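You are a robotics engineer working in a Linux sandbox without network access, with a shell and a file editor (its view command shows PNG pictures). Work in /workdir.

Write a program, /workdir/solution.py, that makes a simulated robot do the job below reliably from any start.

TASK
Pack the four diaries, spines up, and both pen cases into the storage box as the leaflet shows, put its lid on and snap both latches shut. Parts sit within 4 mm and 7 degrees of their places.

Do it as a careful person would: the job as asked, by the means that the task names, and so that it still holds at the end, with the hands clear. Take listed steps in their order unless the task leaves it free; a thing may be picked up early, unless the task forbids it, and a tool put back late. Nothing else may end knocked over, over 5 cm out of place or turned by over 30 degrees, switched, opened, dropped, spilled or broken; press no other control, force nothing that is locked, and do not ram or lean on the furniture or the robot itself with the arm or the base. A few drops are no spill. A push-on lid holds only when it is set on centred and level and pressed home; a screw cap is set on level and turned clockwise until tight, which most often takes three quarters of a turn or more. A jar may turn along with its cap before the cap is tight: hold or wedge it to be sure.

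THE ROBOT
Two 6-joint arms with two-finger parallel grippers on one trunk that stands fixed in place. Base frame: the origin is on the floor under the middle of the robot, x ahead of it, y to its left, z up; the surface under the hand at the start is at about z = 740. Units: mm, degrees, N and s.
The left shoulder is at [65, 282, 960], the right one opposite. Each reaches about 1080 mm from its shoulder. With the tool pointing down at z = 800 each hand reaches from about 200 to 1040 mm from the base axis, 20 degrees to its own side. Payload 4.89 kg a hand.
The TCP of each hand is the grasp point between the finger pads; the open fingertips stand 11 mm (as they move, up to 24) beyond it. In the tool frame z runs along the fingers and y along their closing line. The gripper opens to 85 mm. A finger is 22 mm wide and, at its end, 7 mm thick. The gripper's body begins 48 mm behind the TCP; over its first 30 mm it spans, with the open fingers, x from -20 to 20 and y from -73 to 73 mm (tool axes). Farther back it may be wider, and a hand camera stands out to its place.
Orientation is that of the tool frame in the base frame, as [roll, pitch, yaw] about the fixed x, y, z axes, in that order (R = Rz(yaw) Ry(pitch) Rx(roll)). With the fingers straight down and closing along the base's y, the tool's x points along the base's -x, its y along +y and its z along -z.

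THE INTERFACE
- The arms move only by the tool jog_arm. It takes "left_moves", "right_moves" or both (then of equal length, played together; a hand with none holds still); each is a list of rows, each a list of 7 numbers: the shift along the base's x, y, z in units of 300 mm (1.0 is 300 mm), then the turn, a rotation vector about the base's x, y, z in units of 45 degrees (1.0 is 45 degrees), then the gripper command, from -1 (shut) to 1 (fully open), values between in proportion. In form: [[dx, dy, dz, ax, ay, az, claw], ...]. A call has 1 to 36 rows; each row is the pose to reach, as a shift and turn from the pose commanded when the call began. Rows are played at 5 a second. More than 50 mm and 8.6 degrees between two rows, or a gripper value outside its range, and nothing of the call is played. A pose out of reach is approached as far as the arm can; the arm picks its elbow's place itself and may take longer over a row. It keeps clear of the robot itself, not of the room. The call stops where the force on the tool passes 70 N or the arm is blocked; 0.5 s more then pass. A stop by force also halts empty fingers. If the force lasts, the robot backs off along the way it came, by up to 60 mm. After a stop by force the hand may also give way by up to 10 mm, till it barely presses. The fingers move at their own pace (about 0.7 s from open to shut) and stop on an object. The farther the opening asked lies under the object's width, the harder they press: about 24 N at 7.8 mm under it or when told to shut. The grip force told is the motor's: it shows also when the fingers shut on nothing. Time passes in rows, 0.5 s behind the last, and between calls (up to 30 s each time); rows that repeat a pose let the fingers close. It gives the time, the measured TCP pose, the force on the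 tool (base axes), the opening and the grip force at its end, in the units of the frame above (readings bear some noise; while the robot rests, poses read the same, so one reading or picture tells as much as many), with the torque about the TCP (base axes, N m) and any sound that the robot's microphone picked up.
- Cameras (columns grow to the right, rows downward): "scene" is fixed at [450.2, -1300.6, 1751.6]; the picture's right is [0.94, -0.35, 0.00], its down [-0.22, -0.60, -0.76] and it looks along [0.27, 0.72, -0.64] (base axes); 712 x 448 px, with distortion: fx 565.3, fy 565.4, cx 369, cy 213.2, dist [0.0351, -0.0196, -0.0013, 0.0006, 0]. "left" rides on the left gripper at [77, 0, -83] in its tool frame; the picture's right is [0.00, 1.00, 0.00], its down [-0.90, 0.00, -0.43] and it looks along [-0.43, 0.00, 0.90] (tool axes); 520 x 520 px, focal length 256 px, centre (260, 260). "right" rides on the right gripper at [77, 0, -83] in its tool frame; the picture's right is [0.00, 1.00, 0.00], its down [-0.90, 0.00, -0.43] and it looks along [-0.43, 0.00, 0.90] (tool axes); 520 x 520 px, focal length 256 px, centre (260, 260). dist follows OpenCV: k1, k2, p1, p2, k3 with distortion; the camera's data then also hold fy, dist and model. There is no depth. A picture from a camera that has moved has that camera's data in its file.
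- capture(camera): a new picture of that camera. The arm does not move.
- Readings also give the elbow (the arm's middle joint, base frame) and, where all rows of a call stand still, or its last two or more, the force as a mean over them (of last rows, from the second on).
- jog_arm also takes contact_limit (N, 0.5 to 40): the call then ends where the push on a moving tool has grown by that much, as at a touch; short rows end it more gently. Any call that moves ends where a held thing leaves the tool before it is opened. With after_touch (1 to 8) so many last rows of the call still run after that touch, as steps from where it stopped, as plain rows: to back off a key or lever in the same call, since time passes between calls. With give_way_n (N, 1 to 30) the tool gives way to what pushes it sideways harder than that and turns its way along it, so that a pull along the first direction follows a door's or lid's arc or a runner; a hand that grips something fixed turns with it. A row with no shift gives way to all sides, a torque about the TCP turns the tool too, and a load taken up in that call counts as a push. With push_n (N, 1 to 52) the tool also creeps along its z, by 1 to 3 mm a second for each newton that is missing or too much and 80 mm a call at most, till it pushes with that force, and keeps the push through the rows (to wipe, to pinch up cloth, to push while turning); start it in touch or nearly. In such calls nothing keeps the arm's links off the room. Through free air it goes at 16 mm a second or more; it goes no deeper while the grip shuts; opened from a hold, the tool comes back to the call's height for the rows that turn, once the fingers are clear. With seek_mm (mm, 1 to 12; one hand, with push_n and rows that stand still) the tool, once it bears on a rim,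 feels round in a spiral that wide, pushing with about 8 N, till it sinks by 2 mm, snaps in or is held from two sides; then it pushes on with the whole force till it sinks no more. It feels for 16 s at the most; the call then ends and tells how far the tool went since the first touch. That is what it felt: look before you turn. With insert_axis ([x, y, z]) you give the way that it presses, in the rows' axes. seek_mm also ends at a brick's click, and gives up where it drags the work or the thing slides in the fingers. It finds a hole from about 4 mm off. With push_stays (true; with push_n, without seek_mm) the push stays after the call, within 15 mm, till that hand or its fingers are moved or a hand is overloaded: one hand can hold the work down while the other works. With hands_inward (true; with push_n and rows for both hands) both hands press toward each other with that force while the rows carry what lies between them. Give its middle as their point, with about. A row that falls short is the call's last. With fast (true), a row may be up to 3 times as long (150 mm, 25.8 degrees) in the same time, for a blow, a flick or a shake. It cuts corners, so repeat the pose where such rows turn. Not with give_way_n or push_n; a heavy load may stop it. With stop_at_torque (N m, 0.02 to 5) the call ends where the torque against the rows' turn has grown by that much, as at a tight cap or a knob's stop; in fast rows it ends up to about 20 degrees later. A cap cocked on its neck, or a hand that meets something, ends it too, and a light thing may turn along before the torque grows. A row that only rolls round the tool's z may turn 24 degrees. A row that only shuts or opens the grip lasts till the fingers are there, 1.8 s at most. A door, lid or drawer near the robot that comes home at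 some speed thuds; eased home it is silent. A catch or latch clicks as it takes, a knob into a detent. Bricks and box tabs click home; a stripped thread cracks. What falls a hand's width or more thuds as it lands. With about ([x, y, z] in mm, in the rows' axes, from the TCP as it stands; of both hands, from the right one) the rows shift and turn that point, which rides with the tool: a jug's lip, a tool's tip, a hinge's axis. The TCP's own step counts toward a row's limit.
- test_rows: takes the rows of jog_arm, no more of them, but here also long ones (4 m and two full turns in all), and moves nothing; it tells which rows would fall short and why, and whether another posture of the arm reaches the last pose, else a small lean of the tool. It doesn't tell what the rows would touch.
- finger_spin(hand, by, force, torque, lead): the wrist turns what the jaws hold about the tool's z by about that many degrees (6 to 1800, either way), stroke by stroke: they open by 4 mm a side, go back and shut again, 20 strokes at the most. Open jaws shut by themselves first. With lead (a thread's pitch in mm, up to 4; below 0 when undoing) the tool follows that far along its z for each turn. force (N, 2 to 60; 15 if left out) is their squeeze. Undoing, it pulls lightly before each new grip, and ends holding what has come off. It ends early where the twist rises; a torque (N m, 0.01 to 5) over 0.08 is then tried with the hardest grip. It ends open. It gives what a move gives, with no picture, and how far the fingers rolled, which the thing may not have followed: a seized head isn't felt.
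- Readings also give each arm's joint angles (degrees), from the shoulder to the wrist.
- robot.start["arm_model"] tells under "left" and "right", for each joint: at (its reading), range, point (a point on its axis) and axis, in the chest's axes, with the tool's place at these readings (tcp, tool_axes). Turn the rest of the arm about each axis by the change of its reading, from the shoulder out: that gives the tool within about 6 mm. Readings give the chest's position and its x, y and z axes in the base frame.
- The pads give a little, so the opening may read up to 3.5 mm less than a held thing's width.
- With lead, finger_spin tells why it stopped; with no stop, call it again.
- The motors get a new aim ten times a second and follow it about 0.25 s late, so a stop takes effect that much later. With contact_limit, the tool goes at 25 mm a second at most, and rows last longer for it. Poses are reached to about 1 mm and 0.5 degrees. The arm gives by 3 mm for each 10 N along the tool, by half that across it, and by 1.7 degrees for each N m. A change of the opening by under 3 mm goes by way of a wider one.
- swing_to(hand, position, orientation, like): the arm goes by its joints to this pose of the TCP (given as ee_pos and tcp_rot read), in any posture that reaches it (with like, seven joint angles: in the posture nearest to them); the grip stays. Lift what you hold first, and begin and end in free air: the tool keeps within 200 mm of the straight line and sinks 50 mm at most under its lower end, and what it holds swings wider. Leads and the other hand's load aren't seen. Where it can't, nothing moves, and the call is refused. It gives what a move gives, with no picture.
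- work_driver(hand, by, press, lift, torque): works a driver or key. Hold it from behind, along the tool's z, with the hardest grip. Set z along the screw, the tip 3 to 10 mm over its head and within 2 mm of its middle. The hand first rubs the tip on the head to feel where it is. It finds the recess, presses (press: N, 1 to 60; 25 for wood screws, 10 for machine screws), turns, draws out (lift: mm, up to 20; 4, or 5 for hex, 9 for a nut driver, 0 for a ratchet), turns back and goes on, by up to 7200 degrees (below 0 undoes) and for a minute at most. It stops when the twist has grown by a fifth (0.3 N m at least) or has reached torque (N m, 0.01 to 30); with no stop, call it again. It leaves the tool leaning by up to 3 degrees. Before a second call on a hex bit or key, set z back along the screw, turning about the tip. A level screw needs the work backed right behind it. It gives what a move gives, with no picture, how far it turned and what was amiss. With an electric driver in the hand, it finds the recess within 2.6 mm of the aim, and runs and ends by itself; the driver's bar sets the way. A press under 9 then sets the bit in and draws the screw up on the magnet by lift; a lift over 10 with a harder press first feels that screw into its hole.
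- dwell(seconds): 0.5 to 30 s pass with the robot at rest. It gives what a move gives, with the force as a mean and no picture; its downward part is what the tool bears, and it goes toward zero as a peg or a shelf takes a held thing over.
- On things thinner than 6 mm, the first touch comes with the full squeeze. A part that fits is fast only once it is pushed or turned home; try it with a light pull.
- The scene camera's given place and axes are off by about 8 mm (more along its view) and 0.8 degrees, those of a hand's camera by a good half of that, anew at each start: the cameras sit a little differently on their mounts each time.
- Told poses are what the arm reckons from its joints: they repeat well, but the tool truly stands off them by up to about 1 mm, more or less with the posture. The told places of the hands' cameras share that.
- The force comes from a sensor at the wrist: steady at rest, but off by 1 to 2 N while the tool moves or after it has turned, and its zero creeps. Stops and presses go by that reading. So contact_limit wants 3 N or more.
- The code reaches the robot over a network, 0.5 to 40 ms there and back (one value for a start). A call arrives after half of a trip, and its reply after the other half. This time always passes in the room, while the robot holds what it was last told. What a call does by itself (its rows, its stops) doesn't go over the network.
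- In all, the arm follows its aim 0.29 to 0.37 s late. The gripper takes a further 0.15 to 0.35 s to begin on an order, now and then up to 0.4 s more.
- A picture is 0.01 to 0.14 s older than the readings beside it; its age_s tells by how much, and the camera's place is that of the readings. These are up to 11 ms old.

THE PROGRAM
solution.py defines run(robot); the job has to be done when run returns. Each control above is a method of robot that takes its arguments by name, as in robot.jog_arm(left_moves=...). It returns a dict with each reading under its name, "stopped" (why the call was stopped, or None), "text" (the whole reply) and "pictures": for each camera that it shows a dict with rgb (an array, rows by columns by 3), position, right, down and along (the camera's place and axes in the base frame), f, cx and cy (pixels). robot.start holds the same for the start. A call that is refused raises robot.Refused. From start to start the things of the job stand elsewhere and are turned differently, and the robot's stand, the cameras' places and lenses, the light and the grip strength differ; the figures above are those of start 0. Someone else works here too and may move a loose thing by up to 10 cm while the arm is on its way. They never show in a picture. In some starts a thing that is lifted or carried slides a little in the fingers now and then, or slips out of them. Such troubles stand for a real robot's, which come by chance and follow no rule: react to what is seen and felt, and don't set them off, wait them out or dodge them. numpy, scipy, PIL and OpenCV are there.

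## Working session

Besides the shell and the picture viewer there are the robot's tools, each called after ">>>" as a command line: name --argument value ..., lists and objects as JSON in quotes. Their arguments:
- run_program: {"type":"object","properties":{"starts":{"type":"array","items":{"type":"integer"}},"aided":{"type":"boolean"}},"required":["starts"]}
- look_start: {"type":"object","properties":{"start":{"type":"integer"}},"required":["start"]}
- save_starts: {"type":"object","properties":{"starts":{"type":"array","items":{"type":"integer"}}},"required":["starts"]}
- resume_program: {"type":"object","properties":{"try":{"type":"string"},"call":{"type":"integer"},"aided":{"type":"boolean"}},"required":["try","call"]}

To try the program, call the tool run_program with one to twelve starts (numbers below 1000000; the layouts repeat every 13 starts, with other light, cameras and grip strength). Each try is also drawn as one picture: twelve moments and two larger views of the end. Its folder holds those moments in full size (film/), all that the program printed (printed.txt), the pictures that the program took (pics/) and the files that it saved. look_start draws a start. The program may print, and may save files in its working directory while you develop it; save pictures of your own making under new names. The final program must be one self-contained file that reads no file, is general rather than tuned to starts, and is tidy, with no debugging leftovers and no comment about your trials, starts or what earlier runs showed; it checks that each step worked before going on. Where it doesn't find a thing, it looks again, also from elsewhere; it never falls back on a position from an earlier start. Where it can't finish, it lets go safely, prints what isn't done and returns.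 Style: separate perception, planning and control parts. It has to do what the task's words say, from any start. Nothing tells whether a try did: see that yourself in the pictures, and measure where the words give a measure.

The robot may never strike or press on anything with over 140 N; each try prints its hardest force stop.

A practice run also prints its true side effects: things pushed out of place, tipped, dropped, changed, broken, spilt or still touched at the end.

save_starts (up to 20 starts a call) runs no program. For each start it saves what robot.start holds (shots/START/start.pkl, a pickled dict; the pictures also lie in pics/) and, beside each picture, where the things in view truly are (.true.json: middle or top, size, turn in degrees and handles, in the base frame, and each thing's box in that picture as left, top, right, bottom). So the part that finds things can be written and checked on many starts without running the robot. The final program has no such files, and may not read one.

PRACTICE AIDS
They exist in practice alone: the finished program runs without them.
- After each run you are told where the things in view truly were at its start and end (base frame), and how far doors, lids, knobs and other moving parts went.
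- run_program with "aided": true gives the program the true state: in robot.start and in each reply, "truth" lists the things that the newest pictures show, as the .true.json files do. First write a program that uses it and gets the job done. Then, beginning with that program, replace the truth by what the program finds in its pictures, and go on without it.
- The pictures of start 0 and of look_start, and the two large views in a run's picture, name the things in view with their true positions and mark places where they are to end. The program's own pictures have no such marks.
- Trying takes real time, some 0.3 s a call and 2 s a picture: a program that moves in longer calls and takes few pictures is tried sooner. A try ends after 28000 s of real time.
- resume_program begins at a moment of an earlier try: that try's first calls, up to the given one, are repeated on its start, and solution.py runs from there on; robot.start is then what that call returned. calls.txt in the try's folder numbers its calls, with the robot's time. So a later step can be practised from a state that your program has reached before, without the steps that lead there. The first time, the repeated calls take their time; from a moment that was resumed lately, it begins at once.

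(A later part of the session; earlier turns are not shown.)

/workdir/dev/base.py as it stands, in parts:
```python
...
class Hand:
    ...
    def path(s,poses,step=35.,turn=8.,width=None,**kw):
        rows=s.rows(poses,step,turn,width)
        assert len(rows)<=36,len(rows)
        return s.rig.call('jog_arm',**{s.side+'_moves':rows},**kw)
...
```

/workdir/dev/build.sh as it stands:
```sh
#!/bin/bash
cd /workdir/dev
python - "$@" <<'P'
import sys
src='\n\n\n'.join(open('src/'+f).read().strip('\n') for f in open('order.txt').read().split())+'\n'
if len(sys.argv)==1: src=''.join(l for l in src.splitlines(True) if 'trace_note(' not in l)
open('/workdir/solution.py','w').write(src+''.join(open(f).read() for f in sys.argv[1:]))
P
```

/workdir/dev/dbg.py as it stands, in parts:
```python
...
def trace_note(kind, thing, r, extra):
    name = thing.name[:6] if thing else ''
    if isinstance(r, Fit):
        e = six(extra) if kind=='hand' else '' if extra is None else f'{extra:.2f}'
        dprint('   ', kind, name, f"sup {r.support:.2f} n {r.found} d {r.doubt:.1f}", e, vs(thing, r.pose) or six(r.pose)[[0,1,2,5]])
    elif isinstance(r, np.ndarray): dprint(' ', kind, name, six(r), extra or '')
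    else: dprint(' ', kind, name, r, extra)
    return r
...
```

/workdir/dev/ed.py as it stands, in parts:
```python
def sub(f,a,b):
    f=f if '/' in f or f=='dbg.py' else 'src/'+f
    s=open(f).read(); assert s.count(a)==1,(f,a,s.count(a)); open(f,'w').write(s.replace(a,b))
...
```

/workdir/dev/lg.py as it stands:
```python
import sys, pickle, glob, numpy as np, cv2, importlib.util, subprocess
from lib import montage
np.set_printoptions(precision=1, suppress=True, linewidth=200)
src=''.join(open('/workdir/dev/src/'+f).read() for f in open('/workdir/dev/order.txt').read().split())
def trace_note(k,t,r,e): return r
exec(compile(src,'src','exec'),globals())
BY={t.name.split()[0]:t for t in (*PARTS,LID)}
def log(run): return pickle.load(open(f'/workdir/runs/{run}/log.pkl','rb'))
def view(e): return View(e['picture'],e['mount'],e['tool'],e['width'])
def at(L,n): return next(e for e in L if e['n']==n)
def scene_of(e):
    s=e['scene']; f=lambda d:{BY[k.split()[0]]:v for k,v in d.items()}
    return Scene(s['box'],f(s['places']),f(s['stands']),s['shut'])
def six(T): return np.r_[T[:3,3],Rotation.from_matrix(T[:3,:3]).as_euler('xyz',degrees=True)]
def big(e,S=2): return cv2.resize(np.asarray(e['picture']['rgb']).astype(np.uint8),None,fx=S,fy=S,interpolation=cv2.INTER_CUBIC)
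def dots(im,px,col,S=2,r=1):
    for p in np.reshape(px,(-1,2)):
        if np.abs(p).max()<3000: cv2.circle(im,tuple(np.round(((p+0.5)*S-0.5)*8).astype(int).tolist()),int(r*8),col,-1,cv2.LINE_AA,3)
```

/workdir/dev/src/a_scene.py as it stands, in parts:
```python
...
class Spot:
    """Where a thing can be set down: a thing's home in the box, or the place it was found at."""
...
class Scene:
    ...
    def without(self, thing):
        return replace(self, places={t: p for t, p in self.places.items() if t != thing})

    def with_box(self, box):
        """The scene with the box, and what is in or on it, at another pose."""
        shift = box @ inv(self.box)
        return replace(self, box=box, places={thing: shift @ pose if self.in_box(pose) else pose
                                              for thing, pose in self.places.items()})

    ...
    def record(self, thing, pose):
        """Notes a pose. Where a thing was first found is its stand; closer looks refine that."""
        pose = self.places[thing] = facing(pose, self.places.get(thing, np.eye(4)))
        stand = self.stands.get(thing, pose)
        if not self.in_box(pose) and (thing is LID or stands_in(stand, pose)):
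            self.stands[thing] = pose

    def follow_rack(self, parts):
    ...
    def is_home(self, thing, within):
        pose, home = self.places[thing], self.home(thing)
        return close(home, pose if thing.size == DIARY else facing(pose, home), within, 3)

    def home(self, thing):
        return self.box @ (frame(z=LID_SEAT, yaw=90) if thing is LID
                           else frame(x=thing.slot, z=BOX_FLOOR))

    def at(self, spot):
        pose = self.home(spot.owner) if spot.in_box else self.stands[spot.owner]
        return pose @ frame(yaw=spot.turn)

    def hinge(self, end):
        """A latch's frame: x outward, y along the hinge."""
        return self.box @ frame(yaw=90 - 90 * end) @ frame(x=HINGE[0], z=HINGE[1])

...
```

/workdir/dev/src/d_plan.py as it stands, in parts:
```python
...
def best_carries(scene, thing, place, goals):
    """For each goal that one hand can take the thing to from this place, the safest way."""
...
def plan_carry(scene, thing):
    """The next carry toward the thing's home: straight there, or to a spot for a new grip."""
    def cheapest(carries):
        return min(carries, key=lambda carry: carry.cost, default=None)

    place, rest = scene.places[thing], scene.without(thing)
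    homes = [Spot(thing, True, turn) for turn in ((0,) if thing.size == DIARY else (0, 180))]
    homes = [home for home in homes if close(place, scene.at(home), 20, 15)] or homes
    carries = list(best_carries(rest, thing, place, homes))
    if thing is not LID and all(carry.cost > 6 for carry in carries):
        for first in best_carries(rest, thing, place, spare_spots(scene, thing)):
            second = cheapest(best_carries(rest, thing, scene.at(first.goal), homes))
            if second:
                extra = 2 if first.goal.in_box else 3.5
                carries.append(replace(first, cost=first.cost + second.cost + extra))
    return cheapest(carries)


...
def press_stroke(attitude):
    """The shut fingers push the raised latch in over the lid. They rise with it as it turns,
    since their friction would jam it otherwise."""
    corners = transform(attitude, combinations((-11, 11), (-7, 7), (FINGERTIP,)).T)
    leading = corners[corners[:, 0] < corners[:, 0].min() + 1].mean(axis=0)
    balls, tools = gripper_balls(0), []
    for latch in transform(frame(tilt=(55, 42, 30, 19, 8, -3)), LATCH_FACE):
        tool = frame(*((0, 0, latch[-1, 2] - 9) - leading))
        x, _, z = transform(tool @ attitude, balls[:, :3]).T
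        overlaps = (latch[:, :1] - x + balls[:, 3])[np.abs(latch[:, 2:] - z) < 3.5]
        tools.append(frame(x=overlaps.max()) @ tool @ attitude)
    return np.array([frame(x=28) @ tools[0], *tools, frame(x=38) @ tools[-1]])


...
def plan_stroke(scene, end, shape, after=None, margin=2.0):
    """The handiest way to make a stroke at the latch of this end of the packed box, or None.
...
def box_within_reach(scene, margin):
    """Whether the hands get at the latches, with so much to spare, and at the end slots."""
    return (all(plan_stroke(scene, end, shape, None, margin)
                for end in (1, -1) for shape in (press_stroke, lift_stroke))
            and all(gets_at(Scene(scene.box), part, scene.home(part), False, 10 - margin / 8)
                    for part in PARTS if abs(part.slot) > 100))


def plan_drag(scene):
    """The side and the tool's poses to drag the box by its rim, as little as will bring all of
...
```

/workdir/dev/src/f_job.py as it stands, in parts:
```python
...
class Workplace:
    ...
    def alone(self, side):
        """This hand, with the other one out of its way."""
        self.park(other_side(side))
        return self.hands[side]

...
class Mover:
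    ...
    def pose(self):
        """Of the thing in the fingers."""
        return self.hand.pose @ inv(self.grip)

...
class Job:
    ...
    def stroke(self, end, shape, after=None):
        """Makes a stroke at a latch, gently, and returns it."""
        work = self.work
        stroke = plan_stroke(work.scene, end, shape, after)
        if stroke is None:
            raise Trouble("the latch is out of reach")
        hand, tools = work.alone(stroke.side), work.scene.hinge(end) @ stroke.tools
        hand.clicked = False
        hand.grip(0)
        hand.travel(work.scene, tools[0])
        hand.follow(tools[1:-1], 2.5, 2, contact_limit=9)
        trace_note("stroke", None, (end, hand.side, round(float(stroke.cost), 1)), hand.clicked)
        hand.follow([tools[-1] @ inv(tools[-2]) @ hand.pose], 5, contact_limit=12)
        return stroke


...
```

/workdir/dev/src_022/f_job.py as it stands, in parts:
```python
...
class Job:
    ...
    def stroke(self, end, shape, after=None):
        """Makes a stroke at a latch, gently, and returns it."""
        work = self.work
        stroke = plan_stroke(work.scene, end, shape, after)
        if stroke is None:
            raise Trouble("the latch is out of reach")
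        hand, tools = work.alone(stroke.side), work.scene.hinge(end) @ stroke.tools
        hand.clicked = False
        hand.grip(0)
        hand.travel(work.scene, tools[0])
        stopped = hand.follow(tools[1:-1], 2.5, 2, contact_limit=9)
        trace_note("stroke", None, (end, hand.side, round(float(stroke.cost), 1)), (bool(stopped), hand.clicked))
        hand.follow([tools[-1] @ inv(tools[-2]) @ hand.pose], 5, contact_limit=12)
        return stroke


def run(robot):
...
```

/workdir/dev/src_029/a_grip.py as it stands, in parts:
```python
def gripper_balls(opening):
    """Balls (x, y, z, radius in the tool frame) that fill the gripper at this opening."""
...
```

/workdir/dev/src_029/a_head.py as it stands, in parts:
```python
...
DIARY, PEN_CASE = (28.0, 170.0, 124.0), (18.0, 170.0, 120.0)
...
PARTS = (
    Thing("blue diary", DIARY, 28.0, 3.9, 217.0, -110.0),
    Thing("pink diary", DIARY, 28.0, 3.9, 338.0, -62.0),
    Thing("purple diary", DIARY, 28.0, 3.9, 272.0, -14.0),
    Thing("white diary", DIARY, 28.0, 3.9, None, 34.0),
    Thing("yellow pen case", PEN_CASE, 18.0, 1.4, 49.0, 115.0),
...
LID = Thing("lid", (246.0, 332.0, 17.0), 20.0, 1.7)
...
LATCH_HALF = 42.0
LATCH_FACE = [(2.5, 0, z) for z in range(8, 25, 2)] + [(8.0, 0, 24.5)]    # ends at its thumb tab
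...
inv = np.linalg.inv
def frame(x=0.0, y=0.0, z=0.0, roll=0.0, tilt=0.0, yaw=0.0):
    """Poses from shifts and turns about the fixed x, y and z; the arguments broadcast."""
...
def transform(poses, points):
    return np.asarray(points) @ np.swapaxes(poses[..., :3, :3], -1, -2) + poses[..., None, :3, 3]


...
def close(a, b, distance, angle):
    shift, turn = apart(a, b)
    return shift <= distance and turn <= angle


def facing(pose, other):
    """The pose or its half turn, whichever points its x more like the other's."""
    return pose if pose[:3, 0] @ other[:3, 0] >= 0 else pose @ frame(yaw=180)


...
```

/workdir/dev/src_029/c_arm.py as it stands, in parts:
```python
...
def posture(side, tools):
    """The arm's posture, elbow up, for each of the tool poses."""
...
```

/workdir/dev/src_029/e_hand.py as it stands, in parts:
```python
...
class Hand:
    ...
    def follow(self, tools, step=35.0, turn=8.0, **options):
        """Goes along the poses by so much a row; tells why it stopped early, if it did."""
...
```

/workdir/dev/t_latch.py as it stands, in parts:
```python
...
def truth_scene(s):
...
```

View /tmp/faces.png

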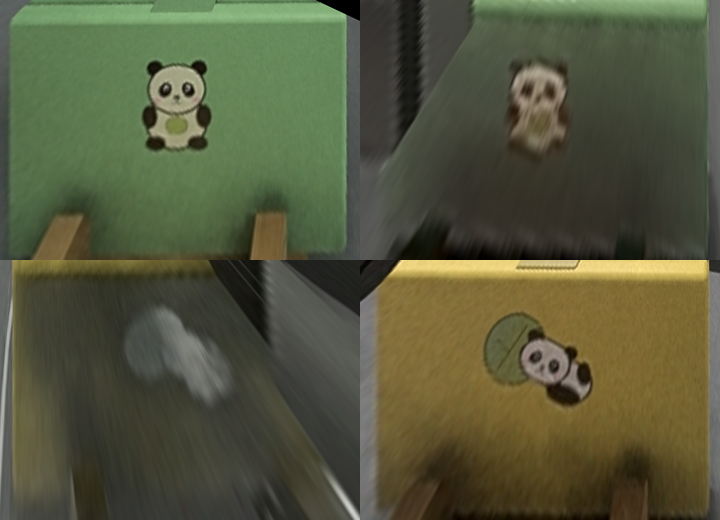

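```bash
cd /workdir/dev; cat > /tmp/t.py <<'E'
import sys; sys.path.insert(0,'/workdir/dev')
from tp import *
for s in range(13):
    sc,_=truth_scene(s); d=None if box_within_reach(sc,8) else plan_drag(sc)
    if d: sc=sc.with_box(d[1][-1]@inv(d[1][0])@sc.box)
    for p in PARTS[:4]: sc.places[p]=sc.home(p)
    out=[]
    for p in PARTS[4:]:
        out.append([(c.goal.turn,c.side[0],round(float(c.cost),1)) for c in best_carries(sc.without(p),p,sc.places[p],[Spot(p,True,0),Spot(p,True,180)])])
        sc.places[p]=sc.home(p)
    print(s,out)
E
python /tmp/t.py
```

```text
0 [[(0, 'r', 5.6), (180, 'r', 5.6)], [(0, 'r', 7.2)]]
1 [[(0, 'r', 5.3), (180, 'r', 5.3)], [(0, 'l', 0.1), (180, 'l', 0.1)]]
2 [[(0, 'r', 5.3), (180, 'r', 5.3)], [(0, 'r', 0.1), (180, 'r', 0.1)]]
3 [[(0, 'r', 5.3), (180, 'r', 5.3)], [(0, 'r', 0.0), (180, 'r', 0.0)]]
4 [[(0, 'r', 5.3), (180, 'r', 5.3)], [(0, 'r', 0.9), (180, 'r', 0.7)]]
5 [[(0, 'r', 5.3), (180, 'r', 5.3)], [(0, 'r', 0.4), (180, 'r', 0.4)]]
6 [[(0, 'l', 5.3), (180, 'l', 5.3)], [(0, 'l', 0.0), (180, 'l', 0.0)]]
7 [[(0, 'r', 5.3), (180, 'r', 5.3)], [(0, 'l', 0.7), (180, 'l', 0.7)]]
8 [[(0, 'l', 5.6), (180, 'l', 5.6)], [(0, 'l', 0.2), (180, 'l', 0.2)]]
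9 [[(0, 'r', 5.3), (180, 'r', 5.3)], [(0, 'r', 1.0), (180, 'r', 0.8)]]
10 [[(0, 'r', 5.3), (180, 'r', 5.3)], [(0, 'r', 0.1), (180, 'r', 0.1)]]
11 [[(0, 'r', 5.3), (180, 'r', 5.3)], [(0, 'r', 1.3), (180, 'r', 0.7)]]
12 [[(0, 'r', 5.3), (180, 'r', 5.3)], [(0, 'r', 0.1), (180, 'r', 0.1)]]
```

```bash
cd /workdir/dev; python - <<'E'
from ed import *
sub('d_plan.py','''    homes = [Spot(thing, True, turn) for turn in ((0,) if thing.size == DIARY else (0, 180))]
    homes = [home for home in homes if close(place, scene.at(home), 20, 15)] or homes
''','''    homes = [Spot(thing, True, turn) for turn in ((0, 180) if thing is LID else (0,))]
''')
sub('a_scene.py','pose if thing.size == DIARY else facing(pose, home)','facing(pose, home) if thing is LID else pose')
sub('a_scene.py','''        """Notes a pose. Where a thing was first found is its stand; closer looks refine that."""
''','''        """Notes a pose. Where a thing was first found is its stand; closer looks refine that.

        An outline looks the same after a half turn, so the thing is taken to face as it did
        before; in the rack the parts stand with their fronts toward the robot.
        """
''')
E
./build.sh dbg.py; ./sm.sh 029 '!!|TROUBLE' 10
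```

```text
== 029_start390
[47 113s] !!MOVED ribbed storage box [860, -68, 822] -8.0 -> [841, -70, 822] -29.0 tilt 0 since 46
== 029_start391
== 029_start392
[73 168s] !!SLID pink diary [-0.9 0.5 60.4] -> [-0.2 0.2 64. ] tilt 11 7 since 72
[141 336s] !!SLID yellow pen case [ 0.1 -0.2 63.8] -> [ 0.7 0.1 67.6] tilt 5 5 since 140
[180 429s] TROUBLE the lid is not in the fingers None
[194 468s] !!SLID handled box lid [ 0.2 -0.6 21.8] -> [ 0.4 -0.3 27.2] tilt 0 0 since 193
== 029_start393
[55 133s] !!SLID blue diary [-0.3 0.4 64.5] -> [-0.8 -0.1 70.4] tilt 0 5 since 54
[99 239s] !!SLID pink diary [ 0.2 0.3 60.7] -> [-0. 0.3 63.5] tilt 0 1 since 98
[118 284s] !!SLID purple diary [ 0.5 -0.3 60.1] -> [-0.4 0.6 64.2] tilt 0 0 since 117
[137 323s] !!SLID white diary [-4.2 0.1 59.6] -> [-5.6 -0.8 72.4] tilt 2 2 since 136
[201 480s] !!SLID handled box lid [-0.6 -0.3 21.5] -> [-0.7 -0.1 24.1] tilt 0 0 since 200
== 029_start394
[117 278s] !!SLID purple diary [-0.7 0. 60.6] -> [-0.8 -0.3 67.3] tilt 0 0 since 116
[195 462s] !!SLID green pen case [11.2 0.7 61.6] -> [ 8.4 0.2 66.2] tilt 1 6 since 194
[220 524s] !!SLID handled box lid [-0.8 -0.2 22.6] -> [-0.3 -0.1 26.1] tilt 0 0 since 219
== 029_start395
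[139 336s] TROUBLE the yellow pen case is not in the fingers None
[221 528s] !!SLID handled box lid [ 0.4 0.8 22.4] -> [ 0.5 0. 25.7] tilt 0 0 since 220
== 029_start396
```

>>> run_program --starts '[397,398,399,400,401,402]' --aided true

```text
start 397: the program ran to its end; ended at 785 s after 325 calls; force stops 0; side effects: none; picture: runs/030_start397/film.png
truly, at the start (base frame, mm): ribbed storage box middle [887.0, -154.0, 822.0], turned 102.0 degrees; blue diary middle [782.0, 178.0, 812.0], turned -162.0 degrees; pink diary middle [924.0, 223.0, 812.0], turned -162.0 degrees; purple diary middle [731.0, 162.0, 812.0], turned -162.0 degrees; white diary middle [873.0, 207.0, 812.0], turned -162.0 degrees; green pen case middle [827.0, 193.0, 810.0], turned -162.0 degrees; yellow pen case middle [685.0, 147.0, 810.0], turned -162.0 degrees; handled box lid middle [917.0, -558.0, 760.0], turned 177.0 degrees; right ribbed box latch middle [848.0, 27.0, 876.0], turned to 120.0 degrees (shut 0.0, open 120.0)
truly, at the end (base frame, mm): ribbed storage box middle [886.0, -155.0, 822.0], turned 102.0 degrees; blue diary middle [908.0, -263.0, 806.0], turned -78.0 degrees; pink diary middle [900.0, -215.0, 806.0], turned -78.0 degrees; purple diary middle [889.0, -168.0, 806.0], turned -78.0 degrees; white diary middle [879.0, -123.0, 806.0], turned -78.0 degrees; green pen case middle [870.0, -79.0, 804.0], turned -78.0 degrees; yellow pen case middle [861.0, -42.0, 804.0], turned -78.0 degrees; handled box lid middle [886.0, -155.0, 912.0], turned -78.0 degrees
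truly, parts that move: right ribbed box latch turns from 0 (shut) to 120 (open) degrees: 120 at the start, -0 to 120 on the way, -0 at the end; left ribbed box latch turns from 0 (shut) to 120 (open) degrees: 120 at the start, -0 to 120 on the way, -0 at the end
While packing the pink diary: the left hand did not arrive: stopped in row 12 (left hand): the held thing left the tool; the commanded pose is now the measured one.
The box is packed and latched.

start 398: the program ran to its end; ended at 787 s after 308 calls; force stops 0; side effects: none; picture: runs/030_start398/film.png
truly, at the start (base frame, mm): ribbed storage box middle [834.0, -187.0, 822.0], turned 168.0 degrees; blue diary middle [782.0, 246.0, 812.0], turned 157.0 degrees; pink diary middle [920.0, 189.0, 812.0], turned 157.0 degrees; purple diary middle [733.0, 267.0, 812.0], turned 157.0 degrees; white diary middle [871.0, 209.0, 812.0], turned 157.0 degrees; green pen case middle [827.0, 228.0, 810.0], turned 157.0 degrees; yellow pen case middle [689.0, 285.0, 810.0], turned 157.0 degrees; handled box lid middle [936.0, -560.0, 760.0], turned -3.0 degrees; right ribbed box latch middle [653.0, -148.0, 876.0], turned to 120.0 degrees (shut 0.0, open 120.0)
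truly, at the end (base frame, mm): ribbed storage box middle [838.0, -188.0, 822.0], turned 154.0 degrees; blue diary middle [938.0, -235.0, 806.0], turned -25.0 degrees; pink diary middle [893.0, -215.0, 806.0], turned -25.0 degrees; purple diary middle [851.0, -194.0, 806.0], turned -26.0 degrees; white diary middle [808.0, -174.0, 806.0], turned -26.0 degrees; green pen case middle [769.0, -156.0, 804.0], turned -25.0 degrees; yellow pen case middle [733.0, -139.0, 804.0], turned -25.0 degrees; handled box lid middle [838.0, -188.0, 912.0], turned 154.0 degrees; right ribbed box latch middle [686.0, -115.0, 902.0], turned to -0.0 degrees (shut 0.0, open 120.0)
truly, parts that move: right ribbed box latch turns from 0 (shut) to 120 (open) degrees: 120 at the start, -0 to 120 on the way, -0 at the end; left ribbed box latch turns from 0 (shut) to 120 (open) degrees: 120 at the start, -0 to 120 on the way, -0 at the end
While putting the lid on: the lid is not in the fingers.
The box is packed and latched.

start 399: the program ran to its end; ended at 689 s after 296 calls; force stops 0; side effects: none; picture: runs/030_start399/film.png
truly, at the start (base frame, mm): ribbed storage box middle [838.0, -192.0, 822.0], turned -68.0 degrees; blue diary middle [785.0, 89.0, 812.0], turned -164.0 degrees; pink diary middle [928.0, 129.0, 812.0], turned -164.0 degrees; purple diary middle [734.0, 75.0, 812.0], turned -164.0 degrees; white diary middle [877.0, 115.0, 812.0], turned -164.0 degrees; green pen case middle [831.0, 102.0, 810.0], turned -164.0 degrees; yellow pen case middle [688.0, 62.0, 810.0], turned -164.0 degrees; handled box lid middle [833.0, -629.0, 760.0], turned -120.0 degrees; left ribbed box latch middle [768.0, -21.0, 877.0], turned to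 118.5 degrees (shut 0.0, open 120.0); right ribbed box latch middle [909.0, -363.0, 876.0], turned to 120.0 degrees (shut 0.0, open 120.0)
truly, at the end (base frame, mm): ribbed storage box middle [839.0, -195.0, 822.0], turned -68.0 degrees; blue diary middle [797.0, -92.0, 806.0], turned 112.0 degrees; pink diary middle [816.0, -137.0, 806.0], turned 112.0 degrees; purple diary middle [833.0, -181.0, 806.0], turned 112.0 degrees; white diary middle [853.0, -226.0, 806.0], turned 112.0 degrees; green pen case middle [868.0, -266.0, 804.0], turned 113.0 degrees; yellow pen case middle [884.0, -301.0, 804.0], turned 112.0 degrees; handled box lid middle [839.0, -194.0, 912.0], turned -68.0 degrees
truly, parts that move: left ribbed box latch turns from 0 (shut) to 120 (open) degrees: 118.5 at the start, -0 to 118.5 on the way, -0 at the end; right ribbed box latch turns from 0 (shut) to 120 (open) degrees: 120 at the start, -0 to 120 on the way, -0 at the end
The box is packed and latched.

start 400: the program ran to its end; ended at 566 s after 242 calls; force stops 0; side effects: none; picture: runs/030_start400/film.png
truly, at the start (base frame, mm): ribbed storage box middle [796.0, -246.0, 822.0], turned 93.0 degrees; blue diary middle [788.0, 94.0, 812.0], turned 161.0 degrees; pink diary middle [929.0, 44.0, 812.0], turned 161.0 degrees; purple diary middle [738.0, 111.0, 812.0], turned 161.0 degrees; white diary middle [879.0, 62.0, 812.0], turned 161.0 degrees; green pen case middle [834.0, 78.0, 810.0], turned 161.0 degrees; yellow pen case middle [693.0, 127.0, 810.0], turned 161.0 degrees; handled box lid middle [866.0, -625.0, 760.0], turned 6.0 degrees; left ribbed box latch middle [807.0, -431.0, 876.0], turned to 120.0 degrees (shut 0.0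, open 120.0); right ribbed box latch middle [785.0, -61.0, 876.0], turned to 120.0 degrees (shut 0.0, open 120.0); book rack middle [813.0, 85.0, 762.0], turned -19.0 degrees
truly, at the end (base frame, mm): ribbed storage box middle [796.0, -246.0, 822.0], turned 94.0 degrees; blue diary middle [804.0, -357.0, 806.0], turned -86.0 degrees; pink diary middle [799.0, -309.0, 806.0], turned -86.0 degrees; purple diary middle [798.0, -261.0, 806.0], turned -86.0 degrees; white diary middle [794.0, -212.0, 806.0], turned -86.0 degrees; green pen case middle [791.0, -169.0, 804.0], turned -86.0 degrees; yellow pen case middle [787.0, -131.0, 804.0], turned -86.0 degrees; handled box lid middle [796.0, -247.0, 912.0], turned -86.0 degrees; left ribbed box latch middle [807.0, -415.0, 902.0], turned to -0.0 degrees (shut 0.0, open 120.0)
truly, parts that move: left ribbed box latch turns from 0 (shut) to 120 (open) degrees: 120 at the start, -0 to 120 on the way, -0 at the end; right ribbed box latch turns from 0 (shut) to 120 (open) degrees: 120 at the start, -0 to 120 on the way, -0 at the end
The box is packed and latched.

start 401: the program ran to its end; ended at 560 s after 242 calls; force stops 0; side effects: none; picture: runs/030_start401/film.png
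truly, at the start (base frame, mm): ribbed storage box middle [836.0, -167.0, 822.0], turned -81.0 degrees; blue diary middle [770.0, 191.0, 812.0], turned 166.0 degrees; pink diary middle [914.0, 154.0, 812.0], turned 166.0 degrees; purple diary middle [719.0, 204.0, 812.0], turned 166.0 degrees; white diary middle [863.0, 167.0, 812.0], turned 166.0 degrees; green pen case middle [817.0, 179.0, 810.0], turned 166.0 degrees; yellow pen case middle [672.0, 216.0, 810.0], turned 166.0 degrees; handled box lid middle [951.0, -592.0, 760.0], turned -178.0 degrees; left ribbed box latch middle [807.0, 16.0, 876.0], turned to 120.0 degrees (shut 0.0, open 120.0); book rack middle [796.0, 184.0, 762.0], turned -14.0 degrees; right ribbed box latch middle [865.0, -349.0, 876.0], turned to 120.0 degrees (shut 0.0, open 120.0)
truly, at the end (base frame, mm): ribbed storage box middle [835.0, -165.0, 822.0], turned -81.0 degrees; blue diary middle [818.0, -56.0, 806.0], turned 99.0 degrees; pink diary middle [826.0, -104.0, 806.0], turned 99.0 degrees; purple diary middle [833.0, -151.0, 806.0], turned 99.0 degrees; white diary middle [838.0, -199.0, 806.0], turned 100.0 degrees; green pen case middle [847.0, -241.0, 804.0], turned 100.0 degrees; yellow pen case middle [853.0, -279.0, 804.0], turned 99.0 degrees; handled box lid middle [835.0, -165.0, 912.0], turned -81.0 degrees
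truly, parts that move: left ribbed box latch turns from 0 (shut) to 120 (open) degrees: 120 at the start, -0 to 120 on the way, -0 at the end; right ribbed box latch turns from 0 (shut) to 120 (open) degrees: 120 at the start, -0 to 120 on the way, -0 at the end
The box is packed and latched.

start 402: the program ran to its end; ended at 1436 s after 561 calls; force stops 0; side effects: none; picture: runs/030_start402/film.png
truly, at the start (base frame, mm): ribbed storage box middle [852.0, -243.0, 822.0], turned -168.0 degrees; blue diary middle [757.0, 112.0, 812.0], turned -176.0 degrees; pink diary middle [906.0, 123.0, 812.0], turned -176.0 degrees; purple diary middle [704.0, 108.0, 812.0], turned -176.0 degrees; white diary middle [853.0, 119.0, 812.0], turned -176.0 degrees; green pen case middle [805.0, 115.0, 810.0], turned -176.0 degrees; yellow pen case middle [656.0, 104.0, 810.0], turned -176.0 degrees; handled box lid middle [802.0, -606.0, 760.0], turned 177.0 degrees; right ribbed box latch middle [671.0, -280.0, 876.0], turned to 120.0 degrees (shut 0.0, open 120.0); book rack middle [783.0, 114.0, 762.0], turned 4.0 degrees
truly, at the end (base frame, mm): ribbed storage box middle [815.0, -239.0, 822.0], turned -141.0 degrees; blue diary middle [901.0, -170.0, 806.0], turned 39.0 degrees; pink diary middle [863.0, -201.0, 806.0], turned 38.0 degrees; purple diary middle [825.0, -231.0, 806.0], turned 39.0 degrees; white diary middle [788.0, -259.0, 806.0], turned 39.0 degrees; green pen case middle [754.0, -287.0, 804.0], turned 38.0 degrees; yellow pen case middle [725.0, -312.0, 804.0], turned 39.0 degrees; handled box lid middle [814.0, -239.0, 912.0], turned 39.0 degrees; right ribbed box latch middle [683.0, -344.0, 902.0], turned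 to -0.0 degrees (shut 0.0, open 120.0)
truly, parts that move: right ribbed box latch turns from 0 (shut) to 120 (open) degrees: 120 at the start, -0 to 120 on the way, -0 at the end; left ribbed box latch turns from 0 (shut) to 120 (open) degrees: 120 at the start, 13.7 to 120 on the way, 13.7 at the end
While shutting the second latch: the latch does not snap.
While shutting the second latch: the latch does not snap.
While shutting the second latch: the latch does not snap.
While shutting the second latch: the latch does not snap.
While shutting the second latch: the latch does not snap.
Not done: shutting the second latch.
```

```bash
cd /workdir/runs; sed -n '/seat lid/,$p' 030_start402/dbg.txt | sed -e 's/stopped in row \([0-9]*\).*got/\1/' | cut -c1-150 | head -50
```

```text
[235 585s]   seat lid [-0.3 -0.3  0.2  0.  -0.1 -0. ] (0, 0)
[241 595s]     box  sup 1.00 n 28 d 0.8  true-est [-0.3  1.3 -0.5] yaw 0.2 tilt 0/0.0
[241 595s]     thing lid sup 1.00 n 114 d 0.1 1.00 true-est [ 1.  -1.3  0.3] yaw 0.2 tilt 0/0.0
[241 595s]   home lid [-0.4  0.8  0. ]
[247 608s]     thing lid sup 0.98 n 123 d 0.2 1.00 true-est [ 1.  -1.7  0.3] yaw 0.2 tilt 0/0.0
[252 626s]   stroke  (1, 'right', 0.0) False
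[257 638s] HEARD right None click [660.8, -361.8, 905.0] [-0.4, -0.4, -0.4] 0.0
[257 638s]   stroke  (1, 'right', 0.0) True
[262 649s]     thing lid sup 0.94 n 118 d 0.2 1.00 true-est [ 0.6 -1.5  0.3] yaw 0.2 tilt 0/0.0
[262 649s]   latch  0.117 None
[265 652s]     thing lid sup 0.93 n 117 d 0.2 1.00 true-est [ 0.7 -1.6  0.3] yaw 0.2 tilt 0/0.0
[272 675s]   stroke  (-1, 'left', 2.6) False
[277 688s]   stroke  (-1, 'left', 4.4) False
[283 703s]     thing lid sup 0.93 n 117 d 0.2 1.00 true-est [ 0.9 -1.   0.3] yaw 0.3 tilt 0/0.0
[283 703s]   latch  0.001 None
[290 725s]   stroke  (-1, 'left', 2.6) False
[295 738s]   stroke  (-1, 'left', 4.3) False
[301 753s]     thing lid sup 0.93 n 117 d 0.2 1.00 true-est [ 0.9 -1.4  0.3] yaw 0.2 tilt 0/0.0
[301 753s]   latch  0.001 None
[308 775s]   stroke  (-1, 'left', 2.6) False
[313 788s]   stroke  (-1, 'left', 4.3) False
[319 803s]     thing lid sup 0.92 n 116 d 0.2 1.00 true-est [ 0.7 -1.4  0.3] yaw 0.2 tilt 0/0.0
[319 803s]   latch  0.002 None
[319 803s]   TROUBLE  the latch does not snap None
[322 806s]     thing lid sup 0.92 n 116 d 0.2 1.00 true-est [ 1.  -1.6  0.3] yaw 0.2 tilt 0/0.0
[325 810s]     thing lid sup 0.94 n 118 d 0.2 1.00 true-est [ 0.4 -1.4  0.3] yaw 0.2 tilt 0/0.0
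[332 832s]   stroke  (-1, 'left', 2.6) False
[337 845s]   stroke  (-1, 'left', 4.3) False
[343 860s]     thing lid sup 0.93 n 117 d 0.2 1.00 true-est [ 1.  -1.5  0.3] yaw 0.2 tilt 0/0.0
[343 860s]   latch  0.002 None
[350 882s]   stroke  (-1, 'left', 2.6) False
[355 895s]   stroke  (-1, 'left', 4.3) False
[361 910s]     thing lid sup 0.93 n 117 d 0.2 1.00 true-est [ 1.1 -1.   0.3] yaw 0.2 tilt 0/0.0
[361 910s]   latch  0.003 None
[368 932s]   stroke  (-1, 'left', 2.5) False
[373 945s]   stroke  (-1, 'left', 4.3) False
[379 960s]     thing lid sup 0.93 n 117 d 0.2 1.00 true-est [ 0.9 -1.2  0.3] yaw 0.2 tilt 0/0.0
[379 960s]   latch  0.0 None
[379 960s]   TROUBLE  the latch does not snap None
[382 963s]     thing lid sup 0.94 n 118 d 0.2 1.00 true-est [ 1.  -1.1  0.3] yaw 0.3 tilt 0/0.0
[385 966s]     thing lid sup 0.93 n 117 d 0.2 1.00 true-est [ 0.9 -1.2  0.3] yaw 0.2 tilt 0/0.0
[392 989s]   stroke  (-1, 'left', 2.5) False
[397 1002s]   stroke  (-1, 'left', 4.3) False
[403 1016s]     thing lid sup 0.93 n 117 d 0.2 1.00 true-est [ 0.6 -1.6  0.3] yaw 0.2 tilt 0/0.0
[403 1016s]   latch  0.002 None
[410 1039s]   stroke  (-1, 'left', 2.6) False
[415 1052s]   stroke  (-1, 'left', 4.3) False
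[421 1067s]     thing lid sup 0.92 n 116 d 0.2 1.00 true-est [ 0.7 -0.8  0.3] yaw 0.2 tilt 0/0.0
[421 1067s]   latch  0.008 None
[428 1089s]   stroke  (-1, 'left', 2.5) False
```

View /workdir/runs/030_start402/film.png

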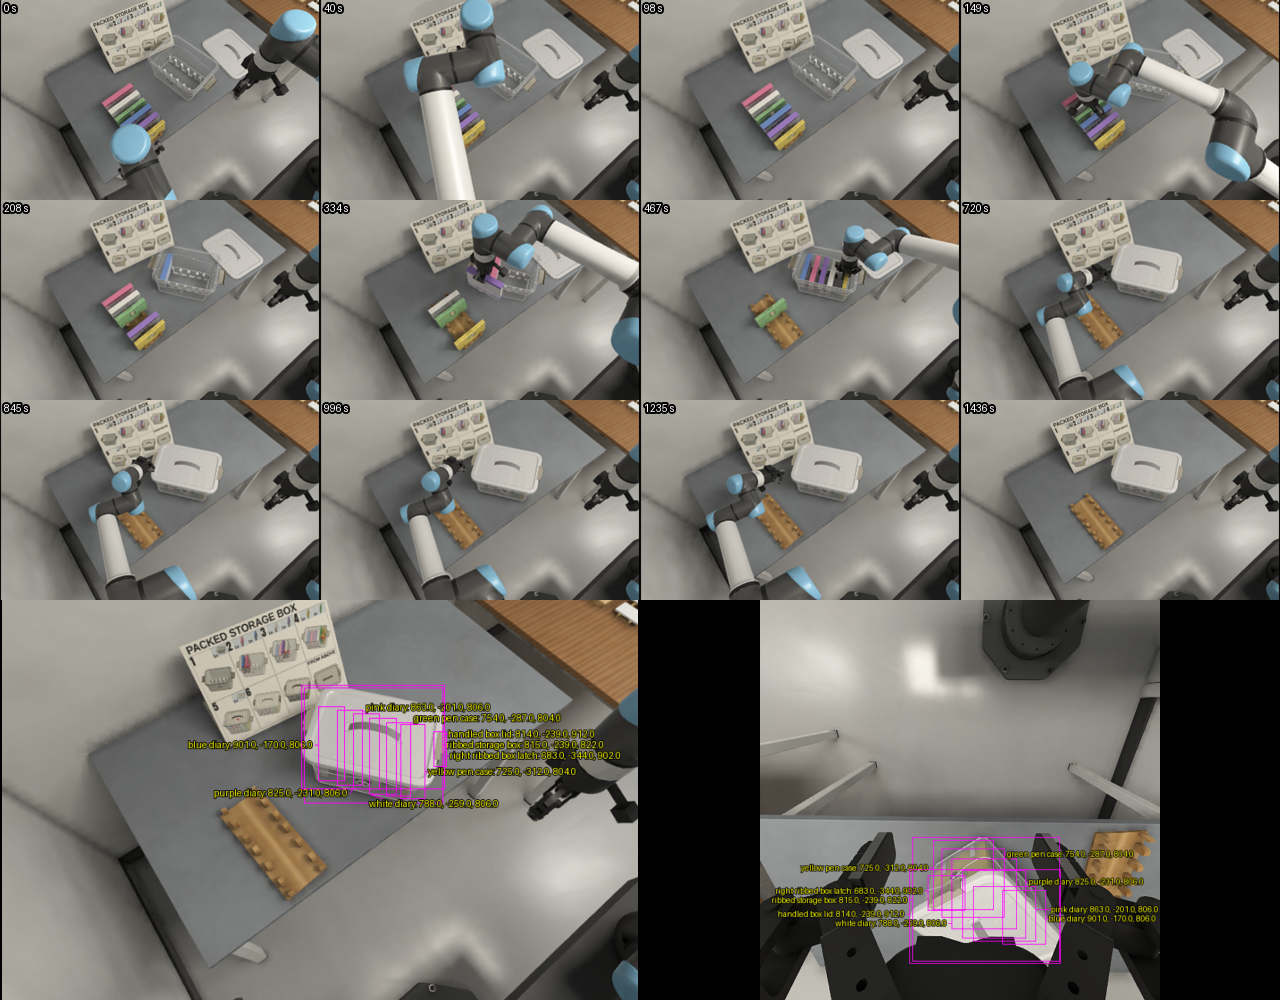

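```bash
cd /workdir/dev; cat > /tmp/t.py <<'E'
import sys; sys.path.insert(0,'/workdir/dev')
from lg import *
for run in ('030_start402','030_start398','029_start390','030_start399','030_start397'):
  sc=replace(scene_of(log(run)[-1]),shut=frozenset())
  for end in (1,-1):
    st=plan_stroke(sc,end,press_stroke,plan_stroke(sc,end,lift_stroke)); T=st.tools[-2]; z=T[:3,2]
    B=gripper_balls(0); P=transform(T,B[:,:3]); latch=transform(frame(tilt=-3),LATCH_FACE)
    ov=np.where(np.abs(latch[:,2:]-P[:,2])<3.5,latch[:,:1]-P[:,0]+B[:,3],-99).max(0); k=np.argsort(-ov)[:3]
    print(run,end,st.side,'az',round(math.degrees(math.atan2(-z[1],-z[0]))),'lean',round(math.degrees(math.acos(-z[2]))),'x',T[:3,0],'slack',posture(st.side,sc.hinge(end)@T).slack.round())
    for i in k: print('     ',B[i],P[i],ov[i].round(1))
    sc.shut|={end}
E
python /tmp/t.py; grep -h -E 'STOP|HEARD' -A1 ../runs/0{29,30}*/dbg.txt | grep -B1 stroke | grep -E 'STOP|HEARD' | sed -e 's/stopped in row \([0-9]*\).*got/\1/' | cut -c1-120
```

```text
030_start402 1 right az 0 lean 55 x [ 0.6 -0.  -0.8] slack 469.0
      [-7.5 -3.7 20.5  3.7] [ 5.6  3.7 15. ] 0.0
      [-7.5  3.7 20.5  3.7] [ 5.6 -3.7 15. ] 0.0
      [-7.5  3.7 11.2  3.7] [13.2 -3.7 20.4] -7.9
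030_start402 -1 left az 82 lean 55 x [ 0.1  0.6 -0.8] slack 34.0
      [  7.5 -19.5 -21.8   6. ] [12.7 49.3 27. ] 0.0
      [  7.5 -13.5 -17.8   6. ] [18.2 45.3 24.7] -5.5
      [-4.  -9.5  2.2  4. ] [19.2 22.  22.6] -8.5
030_start398 1 right az 0 lean 55 x [ 0.6 -0.  -0.8] slack 328.0
      [-7.5 -3.7 20.5  3.7] [ 5.6  3.7 15. ] 0.0
      [-7.5  3.7 20.5  3.7] [ 5.6 -3.7 15. ] 0.0
      [-7.5  3.7 11.2  3.7] [13.2 -3.7 20.4] -7.9
030_start398 -1 right az -90 lean 55 x [-1.  0.  0.] slack 64.0
      [  7.5 -34.5 -37.9   6. ] [ 12.7 -70.5  23.1] 0.0
      [  7.5 -39.  -43.5   6. ] [ 12.7 -77.6  22.6] 0.0
      [  7.5 -46.5 -52.7   6. ] [ 12.7 -89.5  21.8] 0.0
029_start390 1 right az -82 lean 55 x [-1.  -0.1  0. ] slack 59.0
      [7.5 3.7 1.2 3.7] [ 10.4 -19.9  26.2] 0.0
      [  7.5 -13.5 -17.8   6. ] [ 13.7 -45.1  23.1] -1.0
      [ 7.5 -3.7 -8.8  3.7] [ 12.  -32.3  25.9] -1.6
029_start390 -1 left az 0 lean 55 x [ 0.6 -0.  -0.8] slack 366.0
      [-7.5 -3.7 20.5  3.7] [ 5.6  3.7 15. ] 0.0
      [-7.5  3.7 20.5  3.7] [ 5.6 -3.7 15. ] 0.0
      [-7.5  3.7 11.2  3.7] [13.2 -3.7 20.4] -7.9
030_start399 1 right az -30 lean 55 x [ 0.5 -0.3 -0.8] slack 81.0
      [-7.5  3.7 20.5  3.7] [ 5.6  0.4 15. ] 0.0
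      [-7.5 -3.7 20.5  3.7] [ 9.3  6.8 15. ] -3.7
      [-4.   9.5 11.2  4. ] [11.  -9.4 17.5] -5.2
030_start399 -1 left az 0 lean 55 x [ 0.6 -0.  -0.8] slack 234.0
      [-7.5 -3.7 20.5  3.7] [ 5.6  3.7 15. ] 0.0
      [-7.5  3.7 20.5  3.7] [ 5.6 -3.7 15. ] 0.0
      [-7.5  3.7 11.2  3.7] [13.2 -3.7 20.4] -7.9
030_start397 1 left az 0 lean 55 x [ 0.6 -0.  -0.8] slack 153.0
      [-7.5 -3.7 20.5  3.7] [ 5.6  3.7 15. ] 0.0
      [-7.5  3.7 20.5  3.7] [ 5.6 -3.7 15. ] 0.0
      [-7.5  3.7 11.2  3.7] [13.2 -3.7 20.4] -7.9
030_start397 -1 right az -22 lean 55 x [ 0.5 -0.2 -0.8] slack 77.0
      [-7.5  3.7 20.5  3.7] [ 5.6  1.2 15. ] 0.0
      [-7.5 -3.7 20.5  3.7] [ 8.4  8.  15. ] -2.8
      [-4.   9.5 11.2  4. ] [12.2 -7.9 17.5] -6.5
[274 668s] HEARD right None click [992.6, -181.4, 908.6] [1.9, -1.1, -0.1] 0.0
[298 728s] HEARD left None click [668.7, 27.4, 904.6] [0.1, -0.1, -0.1] 0.0
[241 574s] HEARD left None click [854.2, 35.3, 904.5] [-0.5, 0.2, 0.0] 0.0
[260 621s] HEARD right None click [814.9, -357.3, 905.4] [1.0, -2.5, -0.5] 0.0
[230 543s] HEARD right None click [775.4, -387.4, 904.4] [0.4, -0.9, 0.1] 0.0
[251 596s] HEARD left None click [771.5, 6.8, 905.7] [-0.5, 0.7, -0.3] 0.0
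[238 556s] HEARD left None click [817.7, -134.9, 904.3] [1.0, 0.1, 0.6] 0.0
[258 606s] HEARD right None click [805.9, -529.5, 904.5] [-0.1, -5.2, -0.6] 0.0
[256 597s] HEARD right None click [770.3, -442.9, 904.5] [0.1, -0.3, -0.5] 0.0
[277 647s] HEARD left None click [809.6, -50.7, 905.0] [-0.6, 1.9, -1.0] 0.0
[256 599s] HEARD right None click [761.5, -394.0, 904.8] [0.0, -0.4, 0.1] 0.0
[277 650s] HEARD left None click [852.1, -8.8, 905.0] [-0.3, 0.6, 0.0] 0.0
[303 746s] HEARD left None click [790.9, 48.5, 905.2] [0.0, 1.0, -0.1] 0.0
[323 796s] HEARD right None click [864.1, -339.6, 904.7] [0.6, -2.1, -0.7] 0.0
[298 720s] HEARD left None click [845.0, 37.3, 904.5] [-1.2, 3.4, -0.3] 0.0
[317 767s] HEARD right None click [927.1, -348.3, 905.1] [0.1, -0.1, -0.7] 0.0
[279 718s] HEARD right None click [659.6, -101.8, 905.4] [-1.0, 0.1, 0.3] 0.0
[300 769s] HEARD right None click [1000.7, -287.8, 914.9] [-0.1, -0.2, -0.4] 0.0
[264 612s] HEARD right None click [906.4, -378.2, 904.9] [0.7, -0.7, -0.2] 0.0
[288 670s] HEARD left None click [763.7, -12.1, 904.7] [-0.5, 0.2, -0.3] 0.0
[214 499s] HEARD left None click [784.3, -50.3, 904.3] [0.1, 0.9, -0.1] 0.0
[234 548s] HEARD right None click [808.6, -443.3, 905.3] [0.7, -1.6, 0.3] 0.0
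[213 490s] HEARD right None click [868.7, -359.0, 904.2] [0.4, 0.0, 0.2] 0.0
[234 541s] HEARD left None click [803.9, 30.2, 904.6] [0.1, 0.3, -0.2] 0.0
[257 638s] HEARD right None click [660.8, -361.8, 905.0] [-0.4, -0.4, -0.4] 0.0
```

```bash
cd /workdir/dev; python - <<'E'
from ed import *
sub('d_plan.py','''        tool = frame(*((0, 0, latch[-1, 2] - 9) - leading))
        x, _, z = transform(tool @ attitude, balls[:, :3]).T
        overlaps = (latch[:, :1] - x + balls[:, 3])[np.abs(latch[:, 2:] - z) < 3.5]
''','''        tool = frame(*((0, -12 * attitude[1, 2], latch[-1, 2] - 9) - leading))
        x, y, z = transform(tool @ attitude, balls[:, :3]).T
        before_latch = (np.abs(y) < LATCH_HALF + 2) & (np.abs(latch[:, 2:] - z) < 3.5)
        overlaps = (latch[:, :1] - x + balls[:, 3])[before_latch]
''')
sub('f_job.py','''        hand, tools = work.alone(stroke.side), work.scene.hinge(end) @ stroke.tools
''','''        hand, hinge = work.alone(stroke.side), work.scene.hinge(end)
        tools, inward = hinge @ stroke.tools, frame(*-2.5 * hinge[:3, 0])
''')
sub('f_job.py','''        hand.follow(tools[1:-1], 2.5, 2, contact_limit=9)
''','''        stopped = hand.follow(tools[1:-1], 2.5, 2, contact_limit=9)
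        for _ in range(3):
            if shape is press_stroke and not (stopped or hand.clicked):
                stopped = hand.follow([inward @ hand.pose], 2.5, contact_limit=9)
                trace_note("stroke further", None, hand.clicked, None)
''')
sub('f_job.py','''"""Makes a stroke at a latch, gently, and returns it."""''','''"""Makes a stroke at a latch, gently, and returns it. A press goes on till the click."""''')
E
./build.sh dbg.py; python /tmp/t.py | grep -A1 -E 'az -?[1-9]'; python tp.py 0 8 12 | cut -c1-170
```

```text
030_start402 -1 left az 82 lean 47 x [ 0.1  0.7 -0.7] slack 35.0
      [-4.  -9.5  2.2  4. ] [10.7 29.6 25.6] 0.0
--
030_start398 -1 right az -90 lean 55 x [-1.  0.  0.] slack 70.0
      [  7.5 -34.5 -37.9   6. ] [ 10.4 -80.3  23.1] 2.3
--
029_start390 1 right az -82 lean 55 x [-1.  -0.1  0. ] slack 64.0
      [7.5 3.7 1.2 3.7] [ 10.4 -29.7  26.2] 0.0
--
030_start399 1 right az -30 lean 55 x [ 0.5 -0.3 -0.8] slack 85.0
      [-7.5  3.7 20.5  3.7] [ 5.6 -4.5 15. ] 0.0
--
030_start397 -1 right az -22 lean 55 x [ 0.5 -0.2 -0.8] slack 80.0
      [-7.5  3.7 20.5  3.7] [ 5.6 -2.6 15. ] 0.0
== layout 0 [856. -67.] -8
   drag left [-0.  0.] -21 1.1 s
   white  right cost  0.1 lean    7 tl   0 off    0 z   98 cam  1 camz  214 take 0,11 put 0,0 -> white True 0 room 4.0 t 0.5
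   yellow right cost  5.9 lean    7 tl   0 off    0 z   99 cam  1 camz  215 take 0,11 put -5,10 -> yello True 0 room 1.6 t 0.7
   green  right cost  0.1 lean    7 tl   0 off    0 z   94 cam  1 camz  210 take 0,11 put 0,0 -> green True 0 room 4.0 t 0.7
   latch 1 lift_stroke right az -75 lean 55 x [-1.  -0.3  0. ] slack 15.0 room 8.6 ends [24.2 10.9] spin 7.0 far 957.0
   latch 1 press_stroke right az -90 lean 55 x [-1.  0.  0.] slack 23.0 room 7.1 ends [13.5  9.9] spin 36.0 far 981.0
== layout 8 [ 834. -187.] 168
   drag left [0. 0.] -14 0.8 s
   blue d right cost  5.8 lean   21 tl   0 off    0 z   98 cam  1 camz  225 take 0,11 put 0,0 -> pink  True 180 room 15.1 t 6.0
   blue d right cost  2.9 lean    0 tl   0 off    0 z  103 cam  1 camz  210 take 0,11 put 5,5 -> blue  True 0 room 2.7 t 0.7
   pink d right cost  0.9 lean  -21 tl   0 off    0 z   98 cam -1 camz  225 take 0,11 put 0,0 -> pink  True 0 room 4.0 t 0.4
   yellow left  cost  5.6 lean    0 tl   0 off  -20 z   99 cam  1 camz  206 take 0,11 put -5,10 -> yello True 0 room 2.1 t 1.2
   latch -1 lift_stroke right az -83 lean 63 x [-1.  -0.1  0. ] slack 47.0 room 7.2 ends [24.3 10.1] spin -0.0 far 942.0
   latch -1 press_stroke right az -90 lean 55 x [-1.  0.  0.] slack 34.0 room 7.1 ends [13.5  9.9] spin 21.0 far 965.0
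== layout 12 [ 852. -243.] -168
   drag right [-42.  -0.] 27 4.4 s
   pink d right cost  0.0 lean    0 tl   0 off    0 z   98 cam  1 camz  205 take 0,11 put 0,0 -> pink  True 0 room 4.0 t 0.5
   latch -1 lift_stroke left az 60 lean 55 x [ 0.3  0.5 -0.8] slack 17.0 room 4.3 ends [17.9 11. ] spin -61.0 far 902.0
   latch -1 press_stroke left az 82 lean 47 x [ 0.1  0.7 -0.7] slack 19.0 room 4.4 ends [ 9.  12.8] spin -34.0 far 909.0
```

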